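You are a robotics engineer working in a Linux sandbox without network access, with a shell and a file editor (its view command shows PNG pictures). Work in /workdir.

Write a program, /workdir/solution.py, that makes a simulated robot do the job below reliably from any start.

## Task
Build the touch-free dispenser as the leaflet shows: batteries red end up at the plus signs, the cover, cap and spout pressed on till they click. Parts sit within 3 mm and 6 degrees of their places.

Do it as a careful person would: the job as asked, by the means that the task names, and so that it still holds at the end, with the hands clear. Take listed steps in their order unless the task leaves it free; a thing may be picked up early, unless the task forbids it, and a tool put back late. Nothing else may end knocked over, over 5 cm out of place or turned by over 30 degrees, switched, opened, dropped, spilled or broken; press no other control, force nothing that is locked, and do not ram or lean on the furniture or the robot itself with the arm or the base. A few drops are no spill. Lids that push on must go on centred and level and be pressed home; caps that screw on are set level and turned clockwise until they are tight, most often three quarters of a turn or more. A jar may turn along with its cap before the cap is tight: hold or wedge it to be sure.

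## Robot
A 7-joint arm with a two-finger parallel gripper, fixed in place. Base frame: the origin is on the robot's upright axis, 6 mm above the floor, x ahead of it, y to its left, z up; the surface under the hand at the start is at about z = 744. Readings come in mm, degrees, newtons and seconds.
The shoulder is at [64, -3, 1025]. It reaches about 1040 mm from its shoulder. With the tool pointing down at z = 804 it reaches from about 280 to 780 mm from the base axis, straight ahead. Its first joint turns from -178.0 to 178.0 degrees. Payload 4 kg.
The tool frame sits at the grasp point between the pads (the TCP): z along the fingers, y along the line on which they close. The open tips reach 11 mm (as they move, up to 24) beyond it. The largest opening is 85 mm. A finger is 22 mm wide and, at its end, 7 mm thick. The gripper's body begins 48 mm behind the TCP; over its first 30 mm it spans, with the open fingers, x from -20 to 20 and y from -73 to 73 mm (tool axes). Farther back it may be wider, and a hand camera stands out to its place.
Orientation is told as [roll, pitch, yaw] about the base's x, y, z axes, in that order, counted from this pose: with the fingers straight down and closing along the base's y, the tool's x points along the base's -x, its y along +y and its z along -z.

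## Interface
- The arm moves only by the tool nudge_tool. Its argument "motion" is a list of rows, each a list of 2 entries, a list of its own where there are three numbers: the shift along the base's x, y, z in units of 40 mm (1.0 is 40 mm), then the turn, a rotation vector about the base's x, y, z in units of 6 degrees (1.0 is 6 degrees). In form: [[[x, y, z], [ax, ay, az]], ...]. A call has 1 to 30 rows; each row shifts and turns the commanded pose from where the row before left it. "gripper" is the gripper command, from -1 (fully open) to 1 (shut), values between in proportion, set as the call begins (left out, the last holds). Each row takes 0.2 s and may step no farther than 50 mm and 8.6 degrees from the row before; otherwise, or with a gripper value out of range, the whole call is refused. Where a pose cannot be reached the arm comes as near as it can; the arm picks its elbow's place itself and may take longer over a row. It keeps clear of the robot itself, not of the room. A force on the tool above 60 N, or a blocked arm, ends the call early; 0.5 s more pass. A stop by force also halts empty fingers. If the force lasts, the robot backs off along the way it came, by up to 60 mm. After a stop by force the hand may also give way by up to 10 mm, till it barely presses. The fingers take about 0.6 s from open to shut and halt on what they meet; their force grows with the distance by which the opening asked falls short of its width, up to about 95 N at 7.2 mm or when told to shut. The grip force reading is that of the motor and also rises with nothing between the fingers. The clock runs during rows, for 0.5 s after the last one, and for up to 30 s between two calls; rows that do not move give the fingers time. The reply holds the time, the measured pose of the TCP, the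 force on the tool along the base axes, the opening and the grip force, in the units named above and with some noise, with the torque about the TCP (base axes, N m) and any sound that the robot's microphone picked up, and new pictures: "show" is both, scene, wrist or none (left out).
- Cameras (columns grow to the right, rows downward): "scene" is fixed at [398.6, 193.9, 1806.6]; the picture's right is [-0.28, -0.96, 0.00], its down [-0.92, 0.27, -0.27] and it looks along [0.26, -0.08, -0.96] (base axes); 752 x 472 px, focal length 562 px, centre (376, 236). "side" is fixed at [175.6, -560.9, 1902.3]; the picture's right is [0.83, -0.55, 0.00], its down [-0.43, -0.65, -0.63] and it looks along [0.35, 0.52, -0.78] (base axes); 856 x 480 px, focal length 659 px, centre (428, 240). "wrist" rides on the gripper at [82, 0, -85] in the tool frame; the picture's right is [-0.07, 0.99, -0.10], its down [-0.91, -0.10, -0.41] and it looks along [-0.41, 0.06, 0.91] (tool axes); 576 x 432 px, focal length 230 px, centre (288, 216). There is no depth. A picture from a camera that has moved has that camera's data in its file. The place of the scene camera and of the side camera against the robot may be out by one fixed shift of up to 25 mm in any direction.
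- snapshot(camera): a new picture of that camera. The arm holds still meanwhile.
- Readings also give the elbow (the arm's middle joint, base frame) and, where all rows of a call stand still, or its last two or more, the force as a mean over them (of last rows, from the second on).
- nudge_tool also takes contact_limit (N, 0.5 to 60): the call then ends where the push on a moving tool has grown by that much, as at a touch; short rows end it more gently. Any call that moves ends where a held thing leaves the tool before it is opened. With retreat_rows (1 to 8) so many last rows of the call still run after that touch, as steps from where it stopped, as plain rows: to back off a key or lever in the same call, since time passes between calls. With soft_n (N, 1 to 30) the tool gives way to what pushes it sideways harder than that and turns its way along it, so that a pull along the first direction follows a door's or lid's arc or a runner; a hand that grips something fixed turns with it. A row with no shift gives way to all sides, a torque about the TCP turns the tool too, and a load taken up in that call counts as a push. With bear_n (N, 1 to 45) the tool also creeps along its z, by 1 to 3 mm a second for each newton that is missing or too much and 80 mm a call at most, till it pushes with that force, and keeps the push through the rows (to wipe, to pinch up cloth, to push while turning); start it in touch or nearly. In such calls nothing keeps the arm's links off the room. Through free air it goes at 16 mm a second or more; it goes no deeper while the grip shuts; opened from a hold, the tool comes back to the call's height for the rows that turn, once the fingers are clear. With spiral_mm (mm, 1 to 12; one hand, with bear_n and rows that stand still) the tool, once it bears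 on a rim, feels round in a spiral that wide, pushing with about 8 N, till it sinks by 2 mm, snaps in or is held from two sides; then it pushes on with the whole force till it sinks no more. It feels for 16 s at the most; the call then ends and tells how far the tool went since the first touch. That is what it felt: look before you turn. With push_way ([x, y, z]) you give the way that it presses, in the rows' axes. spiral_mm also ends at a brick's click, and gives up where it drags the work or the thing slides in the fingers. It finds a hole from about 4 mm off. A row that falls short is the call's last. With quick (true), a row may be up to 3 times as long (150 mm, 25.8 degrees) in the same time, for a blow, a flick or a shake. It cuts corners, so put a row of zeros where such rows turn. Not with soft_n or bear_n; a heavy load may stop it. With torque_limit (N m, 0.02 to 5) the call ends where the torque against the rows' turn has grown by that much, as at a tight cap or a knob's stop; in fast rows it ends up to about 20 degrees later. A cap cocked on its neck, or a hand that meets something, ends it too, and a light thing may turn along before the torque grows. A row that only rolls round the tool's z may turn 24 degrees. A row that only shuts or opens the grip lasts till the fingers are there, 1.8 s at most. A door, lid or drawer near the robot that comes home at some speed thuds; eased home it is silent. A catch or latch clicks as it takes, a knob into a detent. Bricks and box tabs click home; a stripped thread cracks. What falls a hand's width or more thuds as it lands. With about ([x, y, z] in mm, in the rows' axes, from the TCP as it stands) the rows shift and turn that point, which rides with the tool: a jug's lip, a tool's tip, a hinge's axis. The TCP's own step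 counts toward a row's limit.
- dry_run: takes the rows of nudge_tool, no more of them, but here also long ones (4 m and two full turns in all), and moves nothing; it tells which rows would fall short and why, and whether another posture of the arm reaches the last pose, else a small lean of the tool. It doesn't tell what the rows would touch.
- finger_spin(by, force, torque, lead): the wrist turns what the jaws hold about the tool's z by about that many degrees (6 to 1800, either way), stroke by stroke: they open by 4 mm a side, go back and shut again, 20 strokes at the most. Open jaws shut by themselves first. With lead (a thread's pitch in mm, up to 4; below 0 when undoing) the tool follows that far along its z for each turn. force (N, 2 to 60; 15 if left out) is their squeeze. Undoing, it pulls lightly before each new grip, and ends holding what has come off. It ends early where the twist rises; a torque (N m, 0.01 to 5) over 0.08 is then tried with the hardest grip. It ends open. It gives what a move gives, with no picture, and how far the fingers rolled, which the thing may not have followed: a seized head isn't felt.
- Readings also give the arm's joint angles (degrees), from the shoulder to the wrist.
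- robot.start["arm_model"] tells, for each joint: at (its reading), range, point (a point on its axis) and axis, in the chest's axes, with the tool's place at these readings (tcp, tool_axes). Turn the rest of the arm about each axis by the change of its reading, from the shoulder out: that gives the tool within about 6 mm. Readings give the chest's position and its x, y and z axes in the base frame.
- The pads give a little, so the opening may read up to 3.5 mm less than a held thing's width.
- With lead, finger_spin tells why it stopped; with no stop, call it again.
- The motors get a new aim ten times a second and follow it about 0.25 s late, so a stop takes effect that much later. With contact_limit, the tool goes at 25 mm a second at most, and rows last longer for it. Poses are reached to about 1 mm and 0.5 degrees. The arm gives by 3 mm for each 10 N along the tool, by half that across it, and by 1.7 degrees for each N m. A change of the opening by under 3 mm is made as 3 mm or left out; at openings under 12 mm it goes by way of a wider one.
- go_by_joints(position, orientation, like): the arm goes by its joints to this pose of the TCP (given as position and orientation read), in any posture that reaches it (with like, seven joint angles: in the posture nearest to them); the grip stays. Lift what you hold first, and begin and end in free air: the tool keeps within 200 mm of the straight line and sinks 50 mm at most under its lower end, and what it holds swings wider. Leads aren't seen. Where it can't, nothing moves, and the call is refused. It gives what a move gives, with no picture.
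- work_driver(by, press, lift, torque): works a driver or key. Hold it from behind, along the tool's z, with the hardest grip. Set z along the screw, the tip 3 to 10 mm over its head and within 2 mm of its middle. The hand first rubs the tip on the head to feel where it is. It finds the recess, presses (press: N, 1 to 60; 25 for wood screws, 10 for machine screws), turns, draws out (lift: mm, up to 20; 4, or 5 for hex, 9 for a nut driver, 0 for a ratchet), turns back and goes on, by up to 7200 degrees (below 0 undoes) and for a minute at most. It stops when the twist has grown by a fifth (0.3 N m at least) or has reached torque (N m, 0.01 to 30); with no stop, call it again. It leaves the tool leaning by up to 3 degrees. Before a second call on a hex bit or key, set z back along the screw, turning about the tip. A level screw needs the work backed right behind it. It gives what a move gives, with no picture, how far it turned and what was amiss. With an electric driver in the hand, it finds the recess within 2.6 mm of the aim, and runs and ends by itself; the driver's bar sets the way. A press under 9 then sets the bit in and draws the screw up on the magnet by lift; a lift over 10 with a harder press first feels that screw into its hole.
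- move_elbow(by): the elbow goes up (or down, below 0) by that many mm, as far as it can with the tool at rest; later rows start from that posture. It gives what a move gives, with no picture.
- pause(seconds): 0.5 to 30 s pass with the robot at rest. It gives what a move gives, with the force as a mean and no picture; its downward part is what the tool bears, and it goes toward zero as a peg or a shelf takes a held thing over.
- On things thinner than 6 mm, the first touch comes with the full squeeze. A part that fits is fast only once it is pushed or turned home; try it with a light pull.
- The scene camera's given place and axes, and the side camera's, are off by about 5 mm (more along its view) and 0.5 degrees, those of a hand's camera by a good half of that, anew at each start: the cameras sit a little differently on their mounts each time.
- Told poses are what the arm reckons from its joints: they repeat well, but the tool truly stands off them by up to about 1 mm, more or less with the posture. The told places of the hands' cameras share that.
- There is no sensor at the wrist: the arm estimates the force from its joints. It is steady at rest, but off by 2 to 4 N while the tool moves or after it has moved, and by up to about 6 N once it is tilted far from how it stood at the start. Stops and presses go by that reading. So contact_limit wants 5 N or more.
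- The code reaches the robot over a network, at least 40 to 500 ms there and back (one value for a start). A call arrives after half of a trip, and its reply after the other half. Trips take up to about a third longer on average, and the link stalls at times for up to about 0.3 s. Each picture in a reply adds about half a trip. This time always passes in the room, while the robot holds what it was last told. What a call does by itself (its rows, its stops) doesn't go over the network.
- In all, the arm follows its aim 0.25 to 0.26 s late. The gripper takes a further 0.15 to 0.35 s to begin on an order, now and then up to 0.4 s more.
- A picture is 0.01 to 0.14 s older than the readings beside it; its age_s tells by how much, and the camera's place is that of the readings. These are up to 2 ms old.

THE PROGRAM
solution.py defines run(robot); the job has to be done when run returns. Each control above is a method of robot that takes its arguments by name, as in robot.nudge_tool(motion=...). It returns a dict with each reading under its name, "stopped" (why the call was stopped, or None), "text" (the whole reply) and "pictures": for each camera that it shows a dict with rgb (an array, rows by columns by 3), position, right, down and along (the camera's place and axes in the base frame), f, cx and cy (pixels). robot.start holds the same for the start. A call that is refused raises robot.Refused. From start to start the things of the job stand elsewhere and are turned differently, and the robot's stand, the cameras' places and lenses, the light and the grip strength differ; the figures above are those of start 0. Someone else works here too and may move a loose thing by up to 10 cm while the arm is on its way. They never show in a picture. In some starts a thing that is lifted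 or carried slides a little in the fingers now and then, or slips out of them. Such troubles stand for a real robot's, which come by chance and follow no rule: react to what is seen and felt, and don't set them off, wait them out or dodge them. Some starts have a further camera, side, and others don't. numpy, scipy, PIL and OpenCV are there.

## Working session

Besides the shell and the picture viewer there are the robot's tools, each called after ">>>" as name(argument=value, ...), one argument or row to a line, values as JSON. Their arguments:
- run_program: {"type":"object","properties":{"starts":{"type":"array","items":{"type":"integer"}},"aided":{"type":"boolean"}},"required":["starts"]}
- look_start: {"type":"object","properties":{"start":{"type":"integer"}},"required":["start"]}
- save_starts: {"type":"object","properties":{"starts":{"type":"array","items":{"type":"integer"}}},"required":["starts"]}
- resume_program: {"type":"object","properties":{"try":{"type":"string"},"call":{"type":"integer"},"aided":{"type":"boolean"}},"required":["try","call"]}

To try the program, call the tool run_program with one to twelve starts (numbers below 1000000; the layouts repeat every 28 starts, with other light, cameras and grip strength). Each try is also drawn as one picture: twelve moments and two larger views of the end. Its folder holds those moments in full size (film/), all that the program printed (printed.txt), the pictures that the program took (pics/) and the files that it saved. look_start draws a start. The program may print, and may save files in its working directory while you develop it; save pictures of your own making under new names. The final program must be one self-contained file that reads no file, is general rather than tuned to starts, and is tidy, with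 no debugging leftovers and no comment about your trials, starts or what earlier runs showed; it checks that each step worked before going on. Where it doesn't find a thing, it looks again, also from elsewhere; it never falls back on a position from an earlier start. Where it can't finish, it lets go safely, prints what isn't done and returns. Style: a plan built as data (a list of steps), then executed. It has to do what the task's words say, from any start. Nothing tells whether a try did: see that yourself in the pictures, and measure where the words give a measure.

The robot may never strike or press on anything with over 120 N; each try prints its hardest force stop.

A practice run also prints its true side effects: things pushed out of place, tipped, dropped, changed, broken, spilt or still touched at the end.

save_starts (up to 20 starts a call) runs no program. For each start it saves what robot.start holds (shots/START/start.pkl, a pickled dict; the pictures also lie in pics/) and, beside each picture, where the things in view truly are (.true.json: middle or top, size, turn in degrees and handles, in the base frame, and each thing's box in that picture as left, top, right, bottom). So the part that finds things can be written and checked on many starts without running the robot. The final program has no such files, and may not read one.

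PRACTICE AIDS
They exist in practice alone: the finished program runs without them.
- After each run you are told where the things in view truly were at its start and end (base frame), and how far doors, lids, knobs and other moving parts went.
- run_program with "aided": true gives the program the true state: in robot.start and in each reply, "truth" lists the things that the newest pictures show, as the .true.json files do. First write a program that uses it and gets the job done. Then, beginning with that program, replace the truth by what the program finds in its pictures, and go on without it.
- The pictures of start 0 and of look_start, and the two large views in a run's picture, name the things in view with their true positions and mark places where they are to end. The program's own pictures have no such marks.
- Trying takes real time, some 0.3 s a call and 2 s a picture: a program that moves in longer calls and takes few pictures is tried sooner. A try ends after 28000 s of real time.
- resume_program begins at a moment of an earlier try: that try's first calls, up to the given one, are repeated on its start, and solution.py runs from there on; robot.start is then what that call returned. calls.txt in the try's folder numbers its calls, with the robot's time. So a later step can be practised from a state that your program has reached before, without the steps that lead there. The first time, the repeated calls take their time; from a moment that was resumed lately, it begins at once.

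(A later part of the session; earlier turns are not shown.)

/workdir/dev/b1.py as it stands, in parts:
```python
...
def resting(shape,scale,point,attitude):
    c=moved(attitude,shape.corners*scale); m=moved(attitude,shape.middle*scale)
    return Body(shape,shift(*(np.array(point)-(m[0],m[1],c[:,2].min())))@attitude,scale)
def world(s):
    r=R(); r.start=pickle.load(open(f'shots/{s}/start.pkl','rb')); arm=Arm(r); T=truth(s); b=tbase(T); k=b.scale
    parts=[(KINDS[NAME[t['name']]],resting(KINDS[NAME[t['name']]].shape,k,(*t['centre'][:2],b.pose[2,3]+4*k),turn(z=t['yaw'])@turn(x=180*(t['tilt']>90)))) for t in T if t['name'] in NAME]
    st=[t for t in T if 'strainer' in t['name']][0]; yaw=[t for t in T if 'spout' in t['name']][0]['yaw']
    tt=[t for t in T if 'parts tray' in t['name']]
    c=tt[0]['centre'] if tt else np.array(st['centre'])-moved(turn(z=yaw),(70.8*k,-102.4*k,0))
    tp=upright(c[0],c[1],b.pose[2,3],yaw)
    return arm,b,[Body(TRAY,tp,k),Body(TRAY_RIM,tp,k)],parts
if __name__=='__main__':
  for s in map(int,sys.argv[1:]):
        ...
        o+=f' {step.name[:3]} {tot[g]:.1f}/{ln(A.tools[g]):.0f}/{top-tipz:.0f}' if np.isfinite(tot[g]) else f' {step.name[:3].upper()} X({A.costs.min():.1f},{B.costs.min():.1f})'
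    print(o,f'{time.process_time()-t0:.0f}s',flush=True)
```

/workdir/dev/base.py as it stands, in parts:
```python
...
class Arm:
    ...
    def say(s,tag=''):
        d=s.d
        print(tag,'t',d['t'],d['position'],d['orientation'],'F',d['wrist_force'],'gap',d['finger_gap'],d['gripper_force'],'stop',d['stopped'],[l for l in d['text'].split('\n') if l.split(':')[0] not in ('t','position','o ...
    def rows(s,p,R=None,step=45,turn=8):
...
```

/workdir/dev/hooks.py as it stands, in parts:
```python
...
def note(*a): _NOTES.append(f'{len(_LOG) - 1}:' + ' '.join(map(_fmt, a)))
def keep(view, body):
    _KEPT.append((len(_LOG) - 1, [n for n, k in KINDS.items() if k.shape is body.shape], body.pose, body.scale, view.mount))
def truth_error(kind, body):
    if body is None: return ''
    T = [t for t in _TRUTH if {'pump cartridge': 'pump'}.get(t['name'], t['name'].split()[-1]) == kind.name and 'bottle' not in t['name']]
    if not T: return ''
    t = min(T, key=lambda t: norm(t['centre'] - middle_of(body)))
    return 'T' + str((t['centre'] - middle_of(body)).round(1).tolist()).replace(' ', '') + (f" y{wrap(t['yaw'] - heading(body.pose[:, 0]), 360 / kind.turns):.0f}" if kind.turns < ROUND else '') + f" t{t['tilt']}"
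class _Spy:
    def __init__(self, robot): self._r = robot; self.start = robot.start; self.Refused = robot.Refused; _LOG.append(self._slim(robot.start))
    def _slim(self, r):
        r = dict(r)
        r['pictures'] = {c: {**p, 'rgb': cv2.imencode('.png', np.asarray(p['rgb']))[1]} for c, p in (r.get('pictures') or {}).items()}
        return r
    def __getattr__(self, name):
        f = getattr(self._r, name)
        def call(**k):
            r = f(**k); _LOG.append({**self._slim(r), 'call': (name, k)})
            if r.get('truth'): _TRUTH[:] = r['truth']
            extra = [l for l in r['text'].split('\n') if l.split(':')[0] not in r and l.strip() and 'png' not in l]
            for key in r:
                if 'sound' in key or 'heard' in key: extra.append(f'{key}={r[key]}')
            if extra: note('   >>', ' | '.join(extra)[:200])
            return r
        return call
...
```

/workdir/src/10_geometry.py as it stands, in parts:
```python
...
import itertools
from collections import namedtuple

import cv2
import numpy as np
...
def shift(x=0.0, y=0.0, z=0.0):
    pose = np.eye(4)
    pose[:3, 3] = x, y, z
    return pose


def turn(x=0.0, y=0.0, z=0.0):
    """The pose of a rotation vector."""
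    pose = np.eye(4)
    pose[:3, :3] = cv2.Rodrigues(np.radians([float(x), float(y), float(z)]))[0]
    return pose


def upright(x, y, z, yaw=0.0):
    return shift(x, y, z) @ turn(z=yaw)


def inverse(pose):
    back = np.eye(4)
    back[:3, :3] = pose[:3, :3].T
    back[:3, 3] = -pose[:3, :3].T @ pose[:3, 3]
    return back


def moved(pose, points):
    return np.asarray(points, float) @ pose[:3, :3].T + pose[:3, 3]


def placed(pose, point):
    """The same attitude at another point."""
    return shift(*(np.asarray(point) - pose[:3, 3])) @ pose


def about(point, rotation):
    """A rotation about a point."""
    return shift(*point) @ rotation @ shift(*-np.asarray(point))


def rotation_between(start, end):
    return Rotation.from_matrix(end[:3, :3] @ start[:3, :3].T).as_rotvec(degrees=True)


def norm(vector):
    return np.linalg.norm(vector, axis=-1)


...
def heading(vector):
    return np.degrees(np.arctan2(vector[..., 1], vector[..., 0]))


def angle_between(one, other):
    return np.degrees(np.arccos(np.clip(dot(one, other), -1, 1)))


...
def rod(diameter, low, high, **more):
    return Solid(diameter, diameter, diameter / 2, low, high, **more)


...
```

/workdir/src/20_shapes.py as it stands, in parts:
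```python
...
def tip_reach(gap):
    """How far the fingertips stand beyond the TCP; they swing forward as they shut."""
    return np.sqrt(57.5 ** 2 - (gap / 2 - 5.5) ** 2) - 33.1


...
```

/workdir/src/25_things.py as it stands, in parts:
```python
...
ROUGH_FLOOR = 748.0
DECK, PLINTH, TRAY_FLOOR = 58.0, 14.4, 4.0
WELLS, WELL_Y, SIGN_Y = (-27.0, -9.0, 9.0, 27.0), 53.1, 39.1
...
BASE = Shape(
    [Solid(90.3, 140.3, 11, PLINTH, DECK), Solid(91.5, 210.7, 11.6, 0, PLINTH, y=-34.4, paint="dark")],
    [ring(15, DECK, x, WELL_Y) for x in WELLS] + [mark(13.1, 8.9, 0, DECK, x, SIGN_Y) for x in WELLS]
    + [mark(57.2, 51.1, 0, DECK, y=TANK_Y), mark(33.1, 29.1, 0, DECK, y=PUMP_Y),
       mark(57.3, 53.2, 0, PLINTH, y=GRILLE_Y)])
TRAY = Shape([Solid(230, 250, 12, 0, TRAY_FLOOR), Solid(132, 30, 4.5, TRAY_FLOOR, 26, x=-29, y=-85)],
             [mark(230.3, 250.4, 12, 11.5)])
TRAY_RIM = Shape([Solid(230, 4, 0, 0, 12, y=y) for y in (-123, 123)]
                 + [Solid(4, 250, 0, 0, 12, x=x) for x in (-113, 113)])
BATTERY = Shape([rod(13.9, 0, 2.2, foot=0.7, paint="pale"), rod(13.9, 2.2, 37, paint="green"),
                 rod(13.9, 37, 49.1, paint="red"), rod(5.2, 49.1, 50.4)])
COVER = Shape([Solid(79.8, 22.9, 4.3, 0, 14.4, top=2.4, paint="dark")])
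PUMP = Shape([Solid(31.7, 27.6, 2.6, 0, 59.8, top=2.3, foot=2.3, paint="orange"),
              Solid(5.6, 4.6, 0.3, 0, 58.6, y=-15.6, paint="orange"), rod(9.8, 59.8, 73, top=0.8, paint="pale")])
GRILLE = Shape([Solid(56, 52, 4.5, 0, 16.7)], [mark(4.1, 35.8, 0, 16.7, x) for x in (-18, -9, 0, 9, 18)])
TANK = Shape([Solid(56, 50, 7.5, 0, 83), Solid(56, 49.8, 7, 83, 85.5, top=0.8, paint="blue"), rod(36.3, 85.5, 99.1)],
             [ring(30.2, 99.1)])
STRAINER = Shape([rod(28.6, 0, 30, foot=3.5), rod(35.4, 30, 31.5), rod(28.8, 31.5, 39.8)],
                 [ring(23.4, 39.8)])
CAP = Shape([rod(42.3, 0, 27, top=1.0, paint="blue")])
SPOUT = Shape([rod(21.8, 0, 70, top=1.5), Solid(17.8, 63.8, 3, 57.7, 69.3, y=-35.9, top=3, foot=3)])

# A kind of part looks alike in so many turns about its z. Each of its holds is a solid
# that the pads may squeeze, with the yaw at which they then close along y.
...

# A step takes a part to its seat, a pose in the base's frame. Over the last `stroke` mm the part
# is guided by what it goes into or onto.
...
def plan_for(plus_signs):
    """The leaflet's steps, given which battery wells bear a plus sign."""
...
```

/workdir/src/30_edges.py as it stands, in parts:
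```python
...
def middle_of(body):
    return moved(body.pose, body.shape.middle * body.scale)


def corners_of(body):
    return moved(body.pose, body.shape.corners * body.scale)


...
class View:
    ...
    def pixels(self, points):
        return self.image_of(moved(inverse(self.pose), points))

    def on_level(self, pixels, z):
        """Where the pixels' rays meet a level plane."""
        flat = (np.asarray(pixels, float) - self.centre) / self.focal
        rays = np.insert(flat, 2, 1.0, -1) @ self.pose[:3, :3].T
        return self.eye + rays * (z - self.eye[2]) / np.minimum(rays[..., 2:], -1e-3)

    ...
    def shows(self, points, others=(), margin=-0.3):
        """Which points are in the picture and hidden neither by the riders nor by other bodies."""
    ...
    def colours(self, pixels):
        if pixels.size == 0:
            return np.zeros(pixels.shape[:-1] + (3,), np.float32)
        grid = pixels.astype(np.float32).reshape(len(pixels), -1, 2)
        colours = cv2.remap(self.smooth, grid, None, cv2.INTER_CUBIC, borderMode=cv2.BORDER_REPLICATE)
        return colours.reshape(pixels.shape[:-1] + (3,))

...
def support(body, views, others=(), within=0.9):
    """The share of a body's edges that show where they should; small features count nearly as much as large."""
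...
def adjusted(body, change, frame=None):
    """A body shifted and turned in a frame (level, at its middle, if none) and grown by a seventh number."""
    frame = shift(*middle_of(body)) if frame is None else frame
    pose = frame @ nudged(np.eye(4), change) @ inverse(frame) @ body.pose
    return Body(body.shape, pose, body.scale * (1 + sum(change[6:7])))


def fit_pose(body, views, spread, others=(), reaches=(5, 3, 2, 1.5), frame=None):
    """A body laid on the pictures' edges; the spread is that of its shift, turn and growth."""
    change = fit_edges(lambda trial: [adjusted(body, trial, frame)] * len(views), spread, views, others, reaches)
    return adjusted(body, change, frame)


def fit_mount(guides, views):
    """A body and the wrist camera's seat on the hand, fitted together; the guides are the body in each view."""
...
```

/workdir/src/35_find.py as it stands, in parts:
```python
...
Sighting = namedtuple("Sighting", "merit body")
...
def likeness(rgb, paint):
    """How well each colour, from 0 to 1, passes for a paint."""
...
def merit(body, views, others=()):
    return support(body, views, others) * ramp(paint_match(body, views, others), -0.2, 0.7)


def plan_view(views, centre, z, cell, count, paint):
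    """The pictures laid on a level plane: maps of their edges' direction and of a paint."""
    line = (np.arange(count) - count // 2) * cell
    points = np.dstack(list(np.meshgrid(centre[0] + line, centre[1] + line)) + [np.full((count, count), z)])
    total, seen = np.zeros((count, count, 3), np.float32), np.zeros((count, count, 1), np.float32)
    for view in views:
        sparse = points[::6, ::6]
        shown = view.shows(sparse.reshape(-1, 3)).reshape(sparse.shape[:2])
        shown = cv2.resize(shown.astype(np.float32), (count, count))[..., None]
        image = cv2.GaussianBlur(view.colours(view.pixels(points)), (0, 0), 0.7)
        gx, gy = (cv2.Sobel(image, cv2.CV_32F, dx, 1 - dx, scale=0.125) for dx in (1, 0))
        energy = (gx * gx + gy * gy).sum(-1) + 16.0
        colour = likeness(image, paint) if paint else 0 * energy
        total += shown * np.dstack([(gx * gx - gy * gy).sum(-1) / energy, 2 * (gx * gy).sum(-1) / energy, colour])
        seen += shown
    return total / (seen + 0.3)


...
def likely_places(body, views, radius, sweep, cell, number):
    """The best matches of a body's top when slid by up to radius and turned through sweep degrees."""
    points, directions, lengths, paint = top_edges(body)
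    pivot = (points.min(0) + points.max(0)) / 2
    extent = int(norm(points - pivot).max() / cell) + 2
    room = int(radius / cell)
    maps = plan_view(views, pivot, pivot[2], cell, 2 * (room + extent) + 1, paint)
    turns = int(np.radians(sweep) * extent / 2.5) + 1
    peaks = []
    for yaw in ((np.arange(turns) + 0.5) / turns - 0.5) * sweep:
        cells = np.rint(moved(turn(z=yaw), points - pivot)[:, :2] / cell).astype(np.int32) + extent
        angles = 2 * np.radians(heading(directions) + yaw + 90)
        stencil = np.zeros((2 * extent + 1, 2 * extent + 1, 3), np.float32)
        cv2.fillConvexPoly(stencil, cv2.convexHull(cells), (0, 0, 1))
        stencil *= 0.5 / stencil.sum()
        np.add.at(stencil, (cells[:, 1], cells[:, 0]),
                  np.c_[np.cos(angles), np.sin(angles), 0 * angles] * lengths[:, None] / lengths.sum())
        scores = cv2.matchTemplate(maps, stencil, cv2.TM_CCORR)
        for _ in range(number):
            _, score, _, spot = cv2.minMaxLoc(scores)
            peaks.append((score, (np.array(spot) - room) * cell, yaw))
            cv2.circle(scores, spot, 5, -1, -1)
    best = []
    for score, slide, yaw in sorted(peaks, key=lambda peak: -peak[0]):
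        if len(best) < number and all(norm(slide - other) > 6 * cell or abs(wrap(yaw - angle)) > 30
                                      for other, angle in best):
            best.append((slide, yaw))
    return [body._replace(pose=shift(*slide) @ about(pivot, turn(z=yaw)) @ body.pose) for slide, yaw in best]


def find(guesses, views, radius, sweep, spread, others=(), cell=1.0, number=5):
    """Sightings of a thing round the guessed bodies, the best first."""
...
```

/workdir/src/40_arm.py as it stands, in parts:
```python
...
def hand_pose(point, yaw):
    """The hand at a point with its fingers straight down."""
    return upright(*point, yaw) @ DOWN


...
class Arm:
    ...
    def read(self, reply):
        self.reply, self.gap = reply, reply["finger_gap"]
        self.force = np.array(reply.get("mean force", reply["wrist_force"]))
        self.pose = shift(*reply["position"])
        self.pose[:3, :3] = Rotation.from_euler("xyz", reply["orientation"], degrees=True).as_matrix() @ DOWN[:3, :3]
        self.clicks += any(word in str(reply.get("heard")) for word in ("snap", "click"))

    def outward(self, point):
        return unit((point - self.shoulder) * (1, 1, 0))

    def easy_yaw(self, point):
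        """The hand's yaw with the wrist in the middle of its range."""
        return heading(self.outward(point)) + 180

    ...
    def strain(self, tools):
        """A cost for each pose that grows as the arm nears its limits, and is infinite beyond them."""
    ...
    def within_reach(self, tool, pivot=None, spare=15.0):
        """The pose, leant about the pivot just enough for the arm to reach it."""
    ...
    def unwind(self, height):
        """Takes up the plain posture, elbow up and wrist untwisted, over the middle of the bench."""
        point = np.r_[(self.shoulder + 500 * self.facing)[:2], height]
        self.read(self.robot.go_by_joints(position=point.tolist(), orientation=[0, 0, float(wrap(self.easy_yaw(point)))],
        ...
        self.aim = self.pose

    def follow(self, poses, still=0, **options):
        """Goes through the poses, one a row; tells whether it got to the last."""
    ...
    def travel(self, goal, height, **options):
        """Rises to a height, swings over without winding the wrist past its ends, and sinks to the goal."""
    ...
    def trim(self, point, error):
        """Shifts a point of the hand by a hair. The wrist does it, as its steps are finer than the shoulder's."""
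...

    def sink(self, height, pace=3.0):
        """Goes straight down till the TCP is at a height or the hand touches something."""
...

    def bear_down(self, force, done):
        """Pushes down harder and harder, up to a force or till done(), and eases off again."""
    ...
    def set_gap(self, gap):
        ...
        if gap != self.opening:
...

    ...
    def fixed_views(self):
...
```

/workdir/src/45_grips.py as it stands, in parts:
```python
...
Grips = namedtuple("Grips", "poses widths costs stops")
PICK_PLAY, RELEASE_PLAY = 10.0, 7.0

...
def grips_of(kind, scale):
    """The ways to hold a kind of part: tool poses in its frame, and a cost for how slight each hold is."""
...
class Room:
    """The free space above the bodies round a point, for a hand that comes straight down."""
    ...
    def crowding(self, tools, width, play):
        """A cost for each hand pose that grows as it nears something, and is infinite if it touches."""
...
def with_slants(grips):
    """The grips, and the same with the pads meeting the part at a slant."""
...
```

View /workdir/v/a.png

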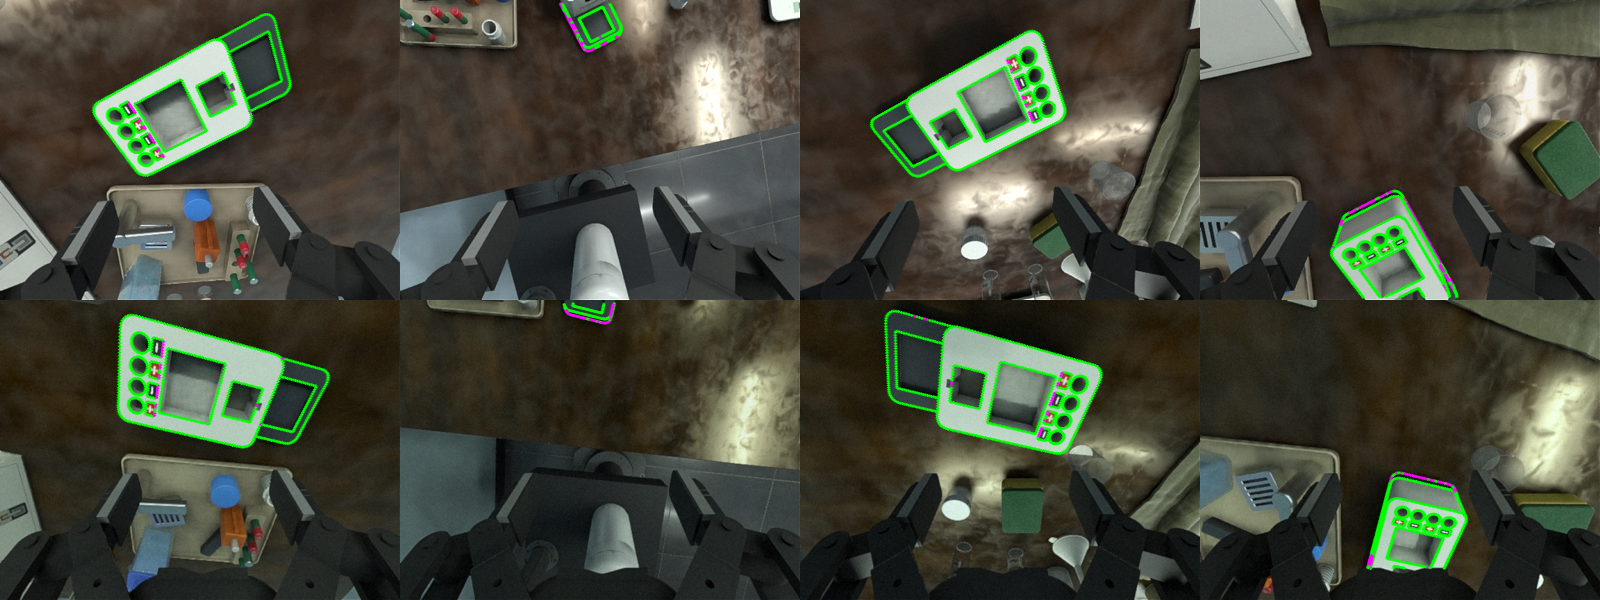

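```bash
cd /workdir && cat > src/50_bench.py <<'E'


# ------------------------------------------------ what is known of the bench

class Trouble(Exception):
    """Something did not go as it should."""


class Part:
    """A part with its last seen body and, once it is fitted, its step."""

    def __init__(self, kind, body):
        self.kind, self.body, self.lost, self.step = kind, body, True, None


def overlaps(body, others):
    return any(other.shape.distance(moved(inverse(other.pose), middle_of(body)) / other.scale) < 3 for other in others)


class Bench:
    """Finds the base, the tray and the parts, and keeps track of them, in the hand too."""

    SURE, DOUBTFUL = 0.66, 0.5

    def __init__(self, arm):
        self.arm, self.floor, self.parts = arm, ROUGH_FLOOR, []
        self.base = self.tray = self.held = self.grip = None

    @property
    def scale(self):
        return self.base.scale

    def seat(self, step):
        """The body of a step's part when it is home."""
        return Body(step.kind.shape, self.base.pose @ placed(step.seat, step.seat[:3, 3] * self.scale), self.scale)

    def carried(self):
        return self.held.body._replace(pose=self.arm.pose @ inverse(self.grip))

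    def loose(self):
        return [part for part in self.parts if not (part.step or part.lost or part is self.held)]

    def bodies(self, but=None):
        """The base, the tray, its rim, and the parts that rest in known places."""
        return ([self.base, self.tray, self.tray._replace(shape=TRAY_RIM)]
                + [self.seat(part.step) for part in self.parts if part.step and part is not but]
                + [part.body for part in self.loose() if part is not but])

    def ceiling(self):
        """A height that is clear of everything."""
        return max(self.floor + 105, *(corners_of(body)[:, 2].max() for body in self.bodies())) + 20

    def hang(self, tool):
        """How far below the TCP the fingers and what they hold reach."""
        if not self.held:
            return 30.0
        return max(30.0, tool[2, 3] - corners_of(self.held.body._replace(pose=tool @ inverse(self.grip)))[:, 2].min())

    def go(self, tool):
        """Takes the hand, and what it holds, over everything to a pose."""
        if not self.arm.travel(tool, self.ceiling() + max(self.hang(tool), self.hang(self.arm.pose))):
            raise Trouble("the arm was stopped on its way")

    def look(self):
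        view = self.arm.look()
        if self.held:
            self.sight_held(view)
            view.riders.append(self.carried())
        return view

    def look_at(self, point, distance, twist=0.0, tilt=0.0):
        """Brings the camera over a point, with the fingers clear, and takes a picture."""
        arm = self.arm
        tool = hand_pose(point, arm.easy_yaw(point) + twist)
        tool = about(point, turn(*np.cross(arm.outward(point), (0, 0, tilt)))) @ tool
        for further in range(0, 200, 10):
            pose = arm.within_reach(tool @ shift(*-arm.camera - (distance + further) * turn(y=-12)[:3, 2]), point)
            if pose[2, 3] > self.ceiling() + self.hang(pose) - 10:
                break
        self.go(pose)
        return self.look()

    def look_round(self, point):
        """Pictures of a place on the bench from three sides."""
        point = np.r_[point[:2], self.floor + 30]
        return [self.look_at(point, distance, twist) for distance, twist in ((250, -70), (310, 0), (250, 70))]

    def wide_views(self):
        """Pictures of the whole bench: those at hand first, then new ones from other places."""
        arm = self.arm
        yield from arm.fixed_views()
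        for bearing in (0, 35, -35):
            point = arm.shoulder + moved(turn(z=bearing), arm.facing) * 480
            arm.travel(hand_pose(np.r_[point[:2], self.floor + 380], arm.easy_yaw(point)), self.floor + 300)
            yield arm.look()
            yield from arm.fixed_views()

    def rough_place(self, shape, scales):
        """A large thing's rough place, from the fixed cameras or else from the hand's."""
        for view in self.wide_views():
            middle = view.on_level(view.centre, self.floor)
            best = find([Body(shape, upright(*middle), scale) for scale in scales], [view], 480, 360,
                        (10, 10, 0.1, 0.1, 0.1, 5, 0.03), cell=3.0, number=3)[0]
            if best.merit > self.SURE:
                return best.body
        raise Trouble("the base or the tray is nowhere to be seen")

    def survey(self):
        """Finds everything, and tells which battery wells bear a plus sign."""
        self.base = self.rough_place(BASE, (0.95, 1.0, 1.05))
        self.tray = self.rough_place(TRAY, (self.scale,))
        self.parts = [Part(kind, self.tray) for kind in KINDS.values()
                      for _ in range(len(WELLS) if kind.shape is BATTERY else 1)]
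        self.arm.unwind(self.floor + 340)
        views = self.measure_base()
        patch = np.array(list(itertools.product(range(-5, 6), range(-3, 4), [0])))
        signs = [moved(self.base.pose, (patch + (x, SIGN_Y, DECK)) * self.scale) for x in WELLS]
        reds = [np.median([likeness(view.colours(view.pixels(sign)), "red").mean() for view in views]) for sign in signs]
        note('signs', reds)  #dev
        self.search()
        return [red > 0.14 for red in reds]

    def measure_base(self):
        """Measures the base, the kit's size, the bench's height and the camera's seat; gives the pictures."""
        views = [self.look_at(middle_of(self.base), 310)]
        self.base = find([self.base._replace(scale=self.scale * factor) for factor in (0.96, 1, 1.04)], views, 150, 90,
                         (10, 10, 0.1, 0.1, 0.1, 5, 0.04), cell=1.5, number=2)[0].body
        deck = moved(self.base.pose, (0, -10, DECK))
        views += [self.look_at(deck, 200, twist, tilt) for twist, tilt in ((-90, 0), (0, 32), (90, 0), (0, -10))]
        base, mount = fit_mount([find([self.base], [view], 30, 4, (6, 6, 10, 0.1, 0.1, 2), number=2)[0].body
                                 for view in views], views)
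        for view in views:
            view.mount = mount
        note('calib', mount[:3, 3], base.pose[:3, 3], base.scale, [support(base, [view]) for view in views], true_floor())  #dev
        if min(support(base, [view]) for view in views) < self.SURE:
            raise Trouble("the base could not be measured")
        self.arm.mount, self.floor = mount, base.pose[2, 3]
        self.base = self.levelled(base)
        return views

    def levelled(self, body):
        return body._replace(pose=upright(*body.pose[:2, 3], self.floor, heading(body.pose[:, 0])))

    def sight_base(self, view):
        """The base as one close picture shows it, or None if it is not where it was."""
        base = fit_pose(self.base, [view], (2, 2, 0.7, 0.15, 0.15, 1), self.bodies()[1:])
        if support(base, [view], self.bodies()[1:]) < 0.7: note('LOW base', support(base, [view], self.bodies()[1:]))  #dev
        if support(base, [view], self.bodies()[1:]) < 0.58:
            return None
        self.base = self.levelled(base)
        return base

    def find_base(self):
        """Finds the base again, from one side after another."""
        last = self.base
        for distance, twist in ((310, 0), (330, -70), (330, 70), (430, 0)):
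            view = self.look_at(middle_of(last), distance, twist)
            for sighting in find([last], [view], 170, 360, (10, 10, 0.1, 0.1, 0.1, 5), cell=2.0, number=3):
                self.base = self.levelled(sighting.body)
                if self.sight_base(view):
                    return
            self.base = last
        raise Trouble("the base is nowhere to be seen")

    def search(self):
        """Finds the tray again and the lost parts: upright on the tray, or else wherever they have got to."""
        views = self.look_round(middle_of(self.tray))
        guess = self.levelled(self.tray)._replace(scale=self.scale)
        self.tray = find([guess], views, 130, 360, (10, 10, 0.1, 0.1, 0.1, 5), cell=2.0, number=4)[0].body
        self.check(views)
        for part in self.parts:
            if part.lost:
                self.seek(part, views, middle_of(self.tray), 170, [TRAY_FLOOR], part.kind.stances)
        for part in self.parts:
            for place in (part.body, self.base, self.tray):
                if part.lost:
                    self.seek(part, self.look_round(middle_of(place)), middle_of(place), 230,
                              [0, TRAY_FLOOR, DECK], part.kind.stances + part.kind.falls)

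    def seek(self, part, views, point, radius, levels, attitudes):
        """Seeks a part round a point, resting on one of the levels in one of the attitudes."""
        others, sightings = self.bodies(part), []
        for level, attitude in itertools.product(levels, attitudes):
            on_end = abs(attitude[2, 2]) > 0.9
            sweep = 360 / part.kind.turns * (part.kind.turns < ROUND) if on_end else 360
            guess = resting(part.kind.shape, self.scale, np.r_[point[:2], self.floor + level * self.scale], attitude)
            sightings += find([guess], views, radius, sweep, (4, 4, 1, 2, 2, 8 if sweep else 0.01), others, number=8)
        sightings = [sighting for sighting in sightings if not overlaps(sighting.body, others[:1] + others[3:])]
        best = max(sightings, key=lambda sighting: sighting.merit, default=Sighting(0, None))
        note('seek', part.kind.name, best.merit, truth_error(part.kind, best.body))  #dev
        if best.merit > self.SURE:
            part.body, part.lost = best.body, False

    def check(self, views):
        """Marks as lost each loose part that should show well in the pictures but does not; tells if any."""
        loose = self.loose()
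        for part in loose:
            others, corners = self.bodies(part), corners_of(part.body)
            good = [view for view in views
                    if view.shows(corners, others).mean() > 0.7 and norm(corners - view.eye).min() > 110]
            if good:
                body = fit_pose(part.body, good, (1, 1, 0.5, 0.5, 0.5, 1), others, (2.5, 1.5))
                part.lost = merit(body, good, others) < 0.45
                if merit(body, good, others) < 0.6: note('LOW', part.kind.name, merit(body, good, others), truth_error(part.kind, part.body)); keep(good[-1], body)  #dev
        return any(part.lost for part in loose)

    def sight_loose(self, part, view):
        """Measures a loose part anew; tells whether it is still there."""
        others = self.bodies(part)
        body = fit_pose(part.body, [view], (2, 2, 0.2, 0.3, 0.3, 3 if part.kind.turns < ROUND else 0.01), others)
        note(' look', merit(body, [view], others), middle_of(body) - middle_of(part.body), truth_error(part.kind, body))  #dev
        part.lost = merit(body, [view], others) < self.DOUBTFUL
        if not part.lost:
            part.body = body
        return not part.lost

    def sight_held(self, view):
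        """Measures how the held part sits in the fingers, where it may have slid."""
        pads, guess = self.arm.pose @ shift(z=15), self.carried()
        body = fit_pose(guess, [view], (0.4, 0.3, 0.3, 0.4, 0.5, 0.4), reaches=(2, 1.5), frame=pads)
        sightings = [Sighting(support(body, [view]) + 0.1, body)]
        for x, z, roll in itertools.product((0, -4, 4), (0, -4, 4, 9), (0, -7, 7, -16, 16)):
            if sightings[0].merit < 0.95:
                body = fit_pose(adjusted(guess, (x, 0, z, 0, roll, 0), pads), [view], (2, 0.3, 2, 1, 4, 1),
                                reaches=(6, 3, 1.5), frame=pads)
                sightings.append(Sighting(support(body, [view]) - norm(middle_of(body) - middle_of(guess)) / 150, body))
        found, body = max(sightings, key=lambda sighting: sighting.merit)
        change = inverse(pads) @ body.pose @ inverse(guess.pose) @ pads  #dev
        note(' held' if body is sightings[0].body else ' SLID', sightings[0].merit - .1, found, change[:3, 3], rotation_between(np.eye(4), change), truth_error(self.held.kind, body), self.arm.gap)  #dev
        keep(view, body)  #dev
        if found > self.DOUBTFUL:
            self.grip = inverse(body.pose) @ self.arm.pose

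    def sight_seated(self, part, step, views):
        """How far a part stands proud of its seat in the pictures, or None if it does not show there."""
        seat, others = self.seat(step), self.bodies(part)
        bodies = [fit_pose(adjusted(seat, (0, 0, z, 0, 0, 0)), views, (0.5, 0.5, 4, 1, 1, 1), others)
                  for z in np.arange(0, step.stroke, 5)]
        body = max(bodies, key=lambda body: merit(body, views, others) - abs((body.pose - seat.pose)[2, 3]) / 100)
        keep(views[-1], body)  #dev
        note(' seated', merit(body, views, others), (inverse(seat.pose) @ body.pose)[:3, 3], truth_error(part.kind, seat))  #dev
        return (body.pose - seat.pose)[2, 3] if merit(body, views, others) > self.DOUBTFUL else None

    def free_spot(self):
        """The roomiest place on the bare bench near the tray and in easy reach."""
        arm, cell, count = self.arm, 2.0, 301
        between = (middle_of(self.base) + middle_of(self.tray)) / 2
        centre = np.r_[(between - 120 * arm.outward(between))[:2], self.floor]
        points = level_grid(centre, cell, count)
        apart = np.min([body.shape.distance(moved(inverse(body.pose), points) / body.scale)
                        for body in self.bodies()], 0)
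        bare = np.zeros((count, count), bool)
        for twist in (-50, 50):
            bare |= bare_surface(self.look_at(centre, 340, twist), points, (apart > 20) & (apart < 70))
        room = cv2.distanceTransform(np.pad(bare & (apart > 0), 1).astype(np.uint8), cv2.DIST_L2, 3)[1:-1, 1:-1] * cell
        ease = np.minimum(room, 100) - apart / 10 - np.abs(norm((points - arm.shoulder)[..., :2]) - 480) / 10
        best = np.unravel_index(ease.argmax(), ease.shape)
        note('spot', points[best], room[best], apart[best])  #dev
        if room[best] < 55:
            raise Trouble("there is no room to put anything down")
        return points[best]
E
cat > src/60_build.py <<'E'


# ------------------------------------------------------------------ building

Move = namedtuple("Move", "cost grip width pick target")


def cheapest(grips):
    """The best of the grips, as a move from its first stop to its last."""
    if not len(grips.costs):
        return Move(np.inf, None, None, None, None)
    grip, width, cost, stops = (field[grips.costs.argmin()] for field in grips)
    return Move(cost, grip, width, stops[0], stops[-1] @ inverse(grip))


class Builder:
    """Carries out the steps."""

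    TRIES, FIRM, HARDEST = 9, 32.0, 52.0

    def __init__(self, bench):
        self.arm, self.bench = bench.arm, bench
        self.held_gap = None

    def fitting(self, part, grips, body, lift=LIFT, play=PICK_PLAY):
        room = Room(middle_of(body), self.bench.floor, self.bench.bodies(part) + [body])
        return fitting(self.arm, grips, part.kind.turns, body, room, lift, play)

    def grips_now(self, part, grips):
        """Those of the grips that the hand can take on a part as it is, or the one that it has."""
        if self.bench.held:
            return Grips(*(np.array([field]) for field in (self.bench.grip, self.held_gap, 0.0, [self.arm.pose])))
        return self.fitting(part, grips, part.body)

    def stages(self, part, attitude):
        """A part put down on a free spot, turned every way."""
        spot = self.bench.free_spot()
        return [resting(part.kind.shape, self.bench.scale, spot, turn(z=yaw) @ attitude)
                for yaw in range(0, 360 // part.kind.turns, 30)]

    def next_move(self, part, step):
        """The way to take a part to its seat or else to where it can be gripped anew, and if it is the former."""
        grips, seat = grips_of(part.kind, self.bench.scale), self.bench.seat(step)
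        direct = cheapest(self.fitting(part, self.grips_now(part, grips), seat, step.stroke + 12, RELEASE_PLAY))
        last = self.fitting(part, grips, seat, step.stroke + 12, RELEASE_PLAY)
        best, cost = direct, direct.cost
        if cost > cheapest(last).cost + 5 and part.kind.shape is not SPOUT:
            first = self.grips_now(part, with_slants(grips))
            for stage in self.stages(part, seat.pose):
                move = cheapest(self.fitting(part, first, stage))
                total = move.cost + cheapest(self.fitting(part, last, stage)).cost
                if total < cost:
                    best, cost = move, total
        if not np.isfinite(cost):
            raise Trouble(f"the {part.kind.name} cannot be gripped")
        return best, best is direct

    def approach(self, part, move, wary):
        """Comes down over a part in two stages, looking each time; gives the pose for gripping it."""
        arm, bench = self.arm, self.bench
        grip = inverse(part.body.pose) @ move.pick
        tips = moved(move.pick, (0, 0, tip_reach(move.width)))[2]
        arm.set_gap(FULLY_OPEN)
        bench.go(arm.within_reach(shift(z=bench.ceiling() - tips) @ move.pick, spare=5))
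        view = bench.look()
        if not bench.sight_loose(part, view) or wary and bench.check([view]):
            raise Trouble("something is not where it was")
        arm.set_gap(move.width + PICK_PLAY)
        rise = corners_of(part.body)[:, 2].max() + 18 - tips
        arm.line(arm.within_reach(shift(z=rise) @ part.body.pose @ grip, spare=5), pace=15)
        if not bench.sight_loose(part, bench.look()):
            raise Trouble(f"the {part.kind.name} is not where it was")
        return part.body.pose @ grip

    def pick(self, part, move, wary, firmness):
        arm, bench = self.arm, self.bench
        tool = self.approach(part, move, wary)
        arm.line(tool, pace=5, contact_limit=arm.TOUCH)
        note(' down', (arm.pose - tool)[:3, 3], bool(arm.reply['stopped']))  #dev
        if arm.pose[2, 3] - tool[2, 3] > 2:
            part.lost = True
            raise Trouble(f"the fingers met something beside the {part.kind.name}")
        miss = (inverse(tool) @ arm.pose)[:3, 3] * (1, 0, 1)
        arm.set_gap(move.width - 4.5)
        note(' grip', arm.gap - move.width, arm.reply['gripper_force'], arm.force)  #dev
        if arm.reply["gripper_force"] < firmness:
            arm.set_gap(move.width - 7.7)
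            note(' grip', arm.gap - move.width, arm.reply['gripper_force'], arm.force)  #dev
        bench.held, bench.grip, self.held_gap = part, move.grip @ shift(*miss), move.width
        self.feel_held()
        arm.line(shift(z=LIFT) @ arm.aim, pace=6)
        self.feel_held()

    def feel_held(self):
        """Makes sure that something still keeps the fingers apart."""
        bench, part = self.bench, self.bench.held
        if self.arm.gap < self.held_gap - 3.3:
            part.lost, bench.held = True, None
            raise Trouble(f"the {part.kind.name} is not in the fingers")
        part.body = bench.carried()

    def carry(self, pose):
        """Carries the held part over everything to a pose, and takes a picture there."""
        bench, grip = self.bench, self.bench.grip
        bench.go(pose @ grip)
        self.feel_held()
        view = bench.look()
        if norm((bench.grip - grip)[:3, 3]) > 2 or norm(rotation_between(grip, bench.grip)) > 2.5:
            raise Trouble(f"the {bench.held.kind.name} has slid in the fingers")
        return view

    def release(self):
        arm, bench, part = self.arm, self.bench, self.bench.held
        part.body, bench.held = bench.carried(), None
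        arm.set_gap(self.held_gap + RELEASE_PLAY)
        rise = corners_of(part.body)[:, 2].max() + 15 - moved(arm.pose, (0, 0, tip_reach(self.held_gap)))[2]
        arm.line(arm.within_reach(shift(z=rise) @ arm.aim, spare=4))

    def put_down(self, target):
        arm, bench = self.arm, self.bench
        self.carry(shift(z=20) @ target)
        arm.line(shift(z=10) @ target @ bench.grip)
        arm.sink((target @ bench.grip)[2, 3] - 2)
        self.release()

    def line_up(self, home, stroke):
        """Brings the held part's foot just over the mouth of its seat."""
        arm, bench = self.arm, self.bench
        corners = corners_of(bench.held.body._replace(pose=home))
        foot = moved(inverse(home), np.r_[home[:2, 3], corners[:, 2].min()])
        arm.line(shift(z=stroke + 2.5) @ home @ bench.grip, pace=5, still=1)
        for _ in range(4):
            point = moved(bench.carried().pose, foot)
            error = (moved(home, foot) - point) * (1, 1, 0)
            note(' align', error[:2], rotation_between(bench.carried().pose, home))  #dev
            if norm(error) < 0.3:
                break
            arm.trim(point, 0.8 * error)

    def insert(self, step, target):
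        """Takes the held part home and lets go of it."""
        arm, bench = self.arm, self.bench
        seat, stroke, clicks = inverse(bench.base.pose) @ target, step.stroke * bench.scale, arm.clicks
        base = bench.sight_base(self.carry(shift(z=stroke + 12) @ target))
        if base is None:
            bench.find_base()
            raise Trouble("the base is not where it was")
        home = base.pose @ seat

        def proud():
            return (arm.pose - home @ bench.grip)[2, 3]

        self.line_up(home, stroke)
        arm.sink(arm.pose[2, 3] - proud() - 3.5)
        note(' in', proud(), 'of', stroke, bool(arm.reply['stopped']), arm.force, arm.clicks)  #dev
        self.feel_held()
        if proud() > max(stroke - 5, 3.5):
            arm.follow([], still=2, bear_n=10, spiral_mm=3, push_way=[0, 0, -1])
            note(' SPIRAL', proud(), arm.reply['stopped'], arm.force, (arm.pose - home @ bench.grip)[:2, 3])  #dev
        if proud() > stroke - 2.5:
            arm.line(shift(z=10) @ arm.aim, pace=5)
            raise Trouble(f"the {step.kind.name} does not go in")
        if step.clicks and arm.clicks == clicks:
            arm.bear_down(self.HARDEST, lambda: arm.clicks > clicks or proud() < -2.5)
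        elif proud() > 1.5 and not step.clicks:
            arm.bear_down(self.FIRM, lambda: proud() < 0.5)
        self.release()

    def press(self, part, step):
        """Presses on a part in its seat with the fingertips."""
        arm, bench, seat = self.arm, self.bench, self.bench.seat(step)
        gap, top = part.kind.mouth * bench.scale, corners_of(seat)[:, 2].max()
        tools = [arm.within_reach(hand_pose(np.r_[seat.pose[:2, 3], top + 25 + tip_reach(gap)], yaw),
                                  np.r_[seat.pose[:2, 3], top + 25]) for yaw in range(0, 360, 15)]
        tools = shift(z=-21) @ np.array(tools)
        room = Room(middle_of(seat), bench.floor, bench.bodies(part))
        tool = tools[(arm.strain(tools) + room.crowding(tools, gap + 3, 0)).argmin()]
        clicks = arm.clicks
        arm.set_gap(gap)
        bench.go(arm.within_reach(shift(z=step.stroke + 5) @ tool, spare=5))
        arm.line(shift(z=-8) @ tool, pace=3, contact_limit=arm.TOUCH)
        note(' PRESS', arm.pose[2, 3] - tool[2, 3] + 4)  #dev
        arm.bear_down(self.HARDEST, lambda: arm.clicks > clicks or arm.pose[2, 3] < tool[2, 3] - 9)
        arm.line(shift(z=18) @ arm.aim)

    def confirm(self, part, step, clicked):
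        """Makes sure that a part is home, pressing on it if need be."""
        bench = self.bench
        for pressed in (False, True):
            proud = bench.sight_seated(part, step, [bench.look()])
            if proud is None or proud > 2:
                point = middle_of(bench.seat(step))
                proud = bench.sight_seated(part, step, [bench.look_at(point, 220, twist) for twist in (-80, 0, 80)])
            if proud is None:
                break
            if proud < 2 and (clicked or pressed or not step.clicks):
                part.step = step
                return
            if not pressed:
                self.press(part, step)
        part.lost = True
        raise Trouble(f"the {part.kind.name} is not in its place")

    def choose(self, step):
        """The loose part that suits a step best."""
        seat = self.bench.seat(step)
        loose = [part for part in self.bench.loose() if part.kind is step.kind]
        if not loose:
            raise Trouble(f"no {step.kind.name} is to be found")
        return max(loose, key=lambda part: part.body.pose[:3, 2] @ seat.pose[:3, 2])

    def attempt(self, step):
        """Moves one part once; tells whether the step is done."""
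        arm, bench = self.arm, self.bench
        astray = any(part.lost for part in bench.parts) and not bench.held
        if astray:
            arm.travel(arm.within_reach(placed(arm.aim, np.r_[arm.aim[:2, 3], bench.ceiling() + 30])), 0)
            arm.set_gap(FULLY_OPEN)
            bench.search()
        part = bench.held or self.choose(step)
        move, home = self.next_move(part, step)
        note('==', step.name, move.cost, home, 'lean', angle_between(move.pick[:3, 2], (0, 0, -1)), 'w', move.width, 't', self.arm.reply['t'])  #dev
        if not bench.held:
            self.pick(part, move, wary=not astray, firmness=42 if step.clicks else 28)
        if not home:
            self.put_down(move.target)
            return False
        clicks = arm.clicks
        self.insert(step, move.target)
        self.confirm(part, step, arm.clicks > clicks)
        return True

    def let_go(self):
        """Puts down whatever is held, as it hangs."""
        bench = self.bench
        if bench.held:
            grips = self.grips_now(bench.held, None)
            stages = self.stages(bench.held, bench.carried().pose)
            self.put_down(min(stages, key=lambda stage: cheapest(self.fitting(bench.held, grips, stage)).cost).pose)
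        return True

    def withdraw(self):
        """Takes the hand up and back, clear of everything."""
        arm, bench = self.arm, self.bench
        point = np.r_[(arm.shoulder + 400 * arm.facing)[:2], bench.floor + 340]
        return arm.travel(hand_pose(point, arm.easy_yaw(point)), bench.floor + 260)


def persist(robot, name, action, tries):
    """Repeats an action till it gives a result; None if it never does."""
    for _ in range(tries):
        try:
            result = action()
        except (Trouble, robot.Refused) as trouble:
            print(f"{name}: {trouble}")
            note('TROUBLE', trouble)  #dev
            continue
        if result:
            return result
    return None


def run(robot):
    bench = Bench(Arm(robot))
    builder = Builder(bench)
    plus_signs = persist(robot, "survey", bench.survey, 3)
    plan = plan_for(plus_signs or [True] * len(WELLS))
    while plus_signs and plan and persist(robot, plan[0].name, lambda: builder.attempt(plan[0]), 9):
        plan.pop(0)
    persist(robot, "letting go", builder.let_go, 3)
    persist(robot, "withdrawing", builder.withdraw, 2)
    print("Not done: " + ", ".join(step.name for step in plan) if plan else "The dispenser is built.")
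E
python - <<'E'
def sub(p,a,b,c=1):
    s=open(p).read(); assert a in s,(p,a); open(p,'w').write(s.replace(a,b,c))
p='/workdir/src/25_things.py'
s=open(p).read()
a=s.index('# A kind of part'); b=s.index('# A step takes')
s=s[:a]+'''# A kind of part looks alike in so many turns about its z. Each of its holds is a solid that the pads
# may squeeze, with the yaw at which they then close along y. Its stances are the attitudes in which
# it stands on the tray, its falls those in which it may lie. Fingertips that press it must span its mouth.
UPRIGHT, UPSIDE_DOWN = np.eye(4), turn(x=180)
ON_BACK, ON_LEFT, ON_RIGHT = turn(x=-90), turn(y=-90), turn(y=90)
ROUND = 24


@dataclass(frozen=True, eq=False)
class Kind:
    name: str
    shape: Shape
    turns: int
    holds: list
    falls: tuple
    stances: tuple = (UPRIGHT,)
    mouth: float = 0.0


KINDS = {kind.name: kind for kind in [
    Kind("tank", TANK, 2,
         [(TANK.solids[0], 0), (TANK.solids[0], 90)] + [(TANK.solids[2], yaw) for yaw in range(0, 180, 30)],
         (ON_BACK, ON_LEFT), mouth=22.0),
    Kind("spout", SPOUT, 1, [(SPOUT.solids[0], 90), (SPOUT.solids[1], 90)], (ON_LEFT, ON_RIGHT, turn(x=45.5))),
    Kind("pump", PUMP, 1, [(PUMP.solids[0], 90)], (ON_BACK, ON_LEFT, ON_RIGHT)),
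    Kind("cap", CAP, ROUND, [(CAP.solids[0], 0)], (ON_BACK,)),
    Kind("strainer", STRAINER, ROUND, [(STRAINER.solids[2], 0), (STRAINER.solids[0], 0)],
         (turn(x=-83), UPSIDE_DOWN), mouth=14.0),
    Kind("grille", GRILLE, 2, [(GRILLE.solids[0], 0), (GRILLE.solids[0], 90)], (ON_BACK, ON_LEFT)),
    Kind("cover", COVER, 2, [(COVER.solids[0], 0)], (ON_BACK,)),
    Kind("battery", BATTERY, ROUND, [(rod(13.9, 0.5, 49), 0)], (ON_BACK,), (UPRIGHT, UPSIDE_DOWN))]}

'''+s[b:]
open(p,'w').write(s)
sub('/workdir/src/10_geometry.py','from collections import namedtuple\n','from collections import namedtuple\nfrom dataclasses import dataclass\n')
sub('/workdir/src/45_grips.py','PICK_PLAY, RELEASE_PLAY = 10.0, 7.0','PICK_PLAY, RELEASE_PLAY, LIFT = 10.0, 7.0, 26.0')
p='/workdir/src/35_find.py'
sub(p,'''def plan_view(views, centre, z, cell, count, paint):
    """The pictures laid on a level plane: maps of their edges' direction and of a paint."""
    line = (np.arange(count) - count // 2) * cell
    points = np.dstack(list(np.meshgrid(centre[0] + line, centre[1] + line)) + [np.full((count, count), z)])
''','''def level_grid(centre, cell, count):
    line = (np.arange(count) - count // 2) * cell
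    return centre + np.dstack(list(np.meshgrid(line, line)) + [np.zeros((count, count))])


def bare_surface(view, points, mostly_bare):
    """Which points of a grid show neither an edge nor another colour than most of the given ones."""
    shown = view.shows(points.reshape(-1, 3), margin=3).reshape(points.shape[:2])
    image = cv2.GaussianBlur(np.log(view.colours(view.pixels(points)).clip(0) + 25), (0, 0), 1.5)
    slope = np.hypot(*(norm(cv2.Sobel(image, cv2.CV_32F, dx, 1 - dx, scale=0.125)) for dx in (1, 0)))
    unlike = image - np.median(image[shown & mostly_bare], 0)
    return shown & (slope < 0.12) & (unlike.std(-1) < 0.085) & (np.abs(unlike.mean(-1)) < 0.55)


def plan_view(views, centre, cell, count, paint):
    """The pictures laid on a level plane: maps of their edges' direction and of a paint."""
    points = level_grid(centre, cell, count)
''')
sub(p,'plan_view(views, pivot, pivot[2], cell','plan_view(views, pivot, cell')
sub('/workdir/dev/hooks.py','class _Spy:','''def true_floor(): return [t['foot_top_z'][0] for t in _TRUTH if t['name'] == 'dispenser base']
class _Spy:''')
E
cat > dev/b3.py <<'E'
from b1 import *
def fake(s):
    arm,b,tray,parts=world(s); be=Bench(arm); be.base,be.tray,be.floor=b,tray[0],b.pose[2,3]
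    be.parts=[Part(k,bd) for k,bd in parts]
    for p in be.parts: p.lost=False
    def spot():
        c=(middle_of(be.base)+middle_of(be.tray))/2; P=level_grid(np.r_[(c-120*arm.outward(c))[:2],be.floor],5,61).reshape(-1,3)
        ap=np.min([x.shape.distance(moved(inverse(x.pose),P)/x.scale) for x in be.bodies()],0)
        return P[(np.minimum(ap,90)-ap/10-abs(norm((P-arm.shoulder)[:,:2])-480)/10).argmax()]
    be.free_spot=spot
    return Builder(be)
if __name__=='__main__':
  for s in map(int,sys.argv[1:]):
    B=fake(s); be=B.bench; o=f'{s}:'; t0=time.process_time()
    for step in plan_for([1,0,1,0]):
        o+=' '+step.name[:3]
        try:
            part=B.choose(step)
            for _ in range(3):
                m,home=B.next_move(part,step); sk=np.degrees(np.arcsin(abs(m.pick[2,1])))
                o+=f' {m.cost:.0f}/{angle_between(m.pick[:3,2],(0,0,-1)):.0f}'+(f's{sk:.0f}' if sk>1 else '')
                if home: break
                o+='>'; part.body=part.body._replace(pose=m.target)
        except Trouble as e: o+=' XXX'
        part.step=step
    print(o.replace(' bat',''),f'{time.process_time()-t0:.0f}s',flush=True)
E
export OMP_NUM_THREADS=1; (python dev/b3.py $(seq 0 13) > v/o1.txt 2>&1 &  python dev/b3.py $(seq 14 27) > v/o2.txt 2>&1; wait); cat v/o1.txt v/o2.txt
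```

```text
0: 5/0 5/0 5/0 5/0 cov 4/0 pum 1/0 gri 3/6 tan 2/18 str 6/0 cap 1/0 spo 1/6 39s
1: 5/0 5/0 5/0 5/0 cov 1/0 pum 1/0 gri 1/6> 3/0 tan 2/18 str 6/0 cap 1/0 spo 1/6 43s
2: 4/0 5/0 5/0 5/0 cov 3/6 pum 1/0 gri 5/4s4> 3/0 tan 2/12 str 6/0 cap 1/0 spo 2/12 34s
3: 6/0 5/0 6/0 5/0 cov 2/0 pum 1/0 gri 3/0> 3/6 tan 2/12 str 8/0 cap 1/0 spo 2/12 34s
4: 6/0 5/0 7/0 5/6 cov 4/6 pum 1/0 gri 4/18> 3/0 tan 2/12 str 6/0 cap 1/0 spo 2/18 33s
5: 6/0 5/0 6/0 5/0 cov XXX pum 1/0 gri 1/6> 3/0 tan 2/12 str 6/0 cap 1/0 spo 1/6 28s
6: 5/0 5/0 5/0 5/0 cov 3/6 pum 1/0 gri 4/0 tan 1/12 str 6/0 cap 1/6 spo 1/12 20s
7: 5/0 5/0 5/0 5/0 cov 2/6 pum 1/0 gri 4/4s4> 3/0 tan 2/18 str 6/0 cap 1/0 spo 1/6 38s
8: 5/0 4/0 5/0 4/0 cov 10/14s8> 1/0 pum 1/0 gri 7/13s4> 3/6 tan 2/12 str 6/0 cap 1/0 spo 4/24 38s
9: 5/0 5/0 5/0 6/6 cov 4/0 pum 1/0 gri 4/0 tan 2/12 str 6/0 cap 1/0 spo 1/6 23s
10: 4/0 4/0 5/0 4/0 cov 1/0 pum 1/0 gri 1/6> 3/6 tan 2/12 str 6/0 cap 1/0 spo 1/6 34s
11: 6/0 5/0 6/0 5/0 cov XXX pum 1/0 gri 5/7s4> 4/6 tan 2/12 str 8/0 cap 1/0 spo 1/6 26s
12: 5/6 4/0 5/0 4/0 cov 1/0 pum 1/0 gri 3/0 tan 2/12 str 6/0 cap 1/0 spo 1/6 25s
13: 6/0 5/0 6/0 5/0 cov 2/0 pum 1/0 gri 3/0 tan 1/6 str 6/0 cap 1/0 spo 1/0 13s
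14: 7/6 7/6 8/6 6/6 cov 3/6 pum 1/0 gri 5/12 tan 3/24 str 7/0 cap 1/6 spo 1/12 34s
15: 4/0 4/0 5/0 4/0 cov 2/0 pum 1/0 gri 3/0 tan 2/12 str 6/0 cap 1/0 spo 1/6 37s
16: 4/0 5/0 5/0 5/0 cov 3/6 pum 1/0 gri 7/18s4> 4/0 tan 3/18 str 6/0 cap 1/0 spo 2/12 34s
17: 4/0 4/0 4/0 4/0 cov 3/0 pum 1/0 gri 4/0 tan 2/12 str 6/0 cap 1/0 spo 0/0 30s
18: 6/0 5/0 6/0 5/0 cov 4/6 pum 1/0 gri 5/18 tan 2/12 str 6/0 cap 1/0 spo 2/12 28s
19: 6/0 5/0 6/0 5/0 cov 3/0 pum 2/0 gri 1/0> 4/6 tan 3/18 str 7/0 cap 1/0 spo 2/6 34s
20: 4/0 5/0 5/0 5/0 cov 2/0 pum 1/0 gri 3/18> 3/0 tan 3/18 str 7/0 cap 1/0 spo 2/18 37s
21: 6/6 6/12 8/12 7/12 cov 6/18 pum 1/0 gri 6/6 tan 4/24 str 7/6 cap 1/6 spo 2/18 29s
22: 6/0 5/0 6/0 5/0 cov 3/0 pum 1/0 gri 4/12 tan 2/18 str 8/0 cap 1/0 spo 2/12 24s
23: 5/0 5/0 5/0 5/0 cov 1/0 pum 1/0 gri 5/18> 4/6 tan 4/24 str 6/0 cap 1/0 spo XXX 29s
24: 6/6 6/0 6/0 5/0 cov 3/0 pum 1/0 gri 4/6 tan 3/18 str 8/0 cap 1/0 spo 1/6 21s
25: 6/0 5/0 6/0 5/0 cov 2/0 pum 1/0 gri 1/6> 3/0 tan 3/18 str 7/0 cap 1/0 spo 1/6 26s
26: 6/0 5/0 6/0 5/0 cov 5/6 pum 1/0 gri 1/6> 3/0 tan 3/18 str 6/0 cap 1/0 spo 1/6 27s
27: 5/0 5/0 5/0 5/0 cov 4/12 pum 1/0 gri 3/0> 3/0 tan 2/12 str 6/0 cap 1/0 spo 2/12 18s
```

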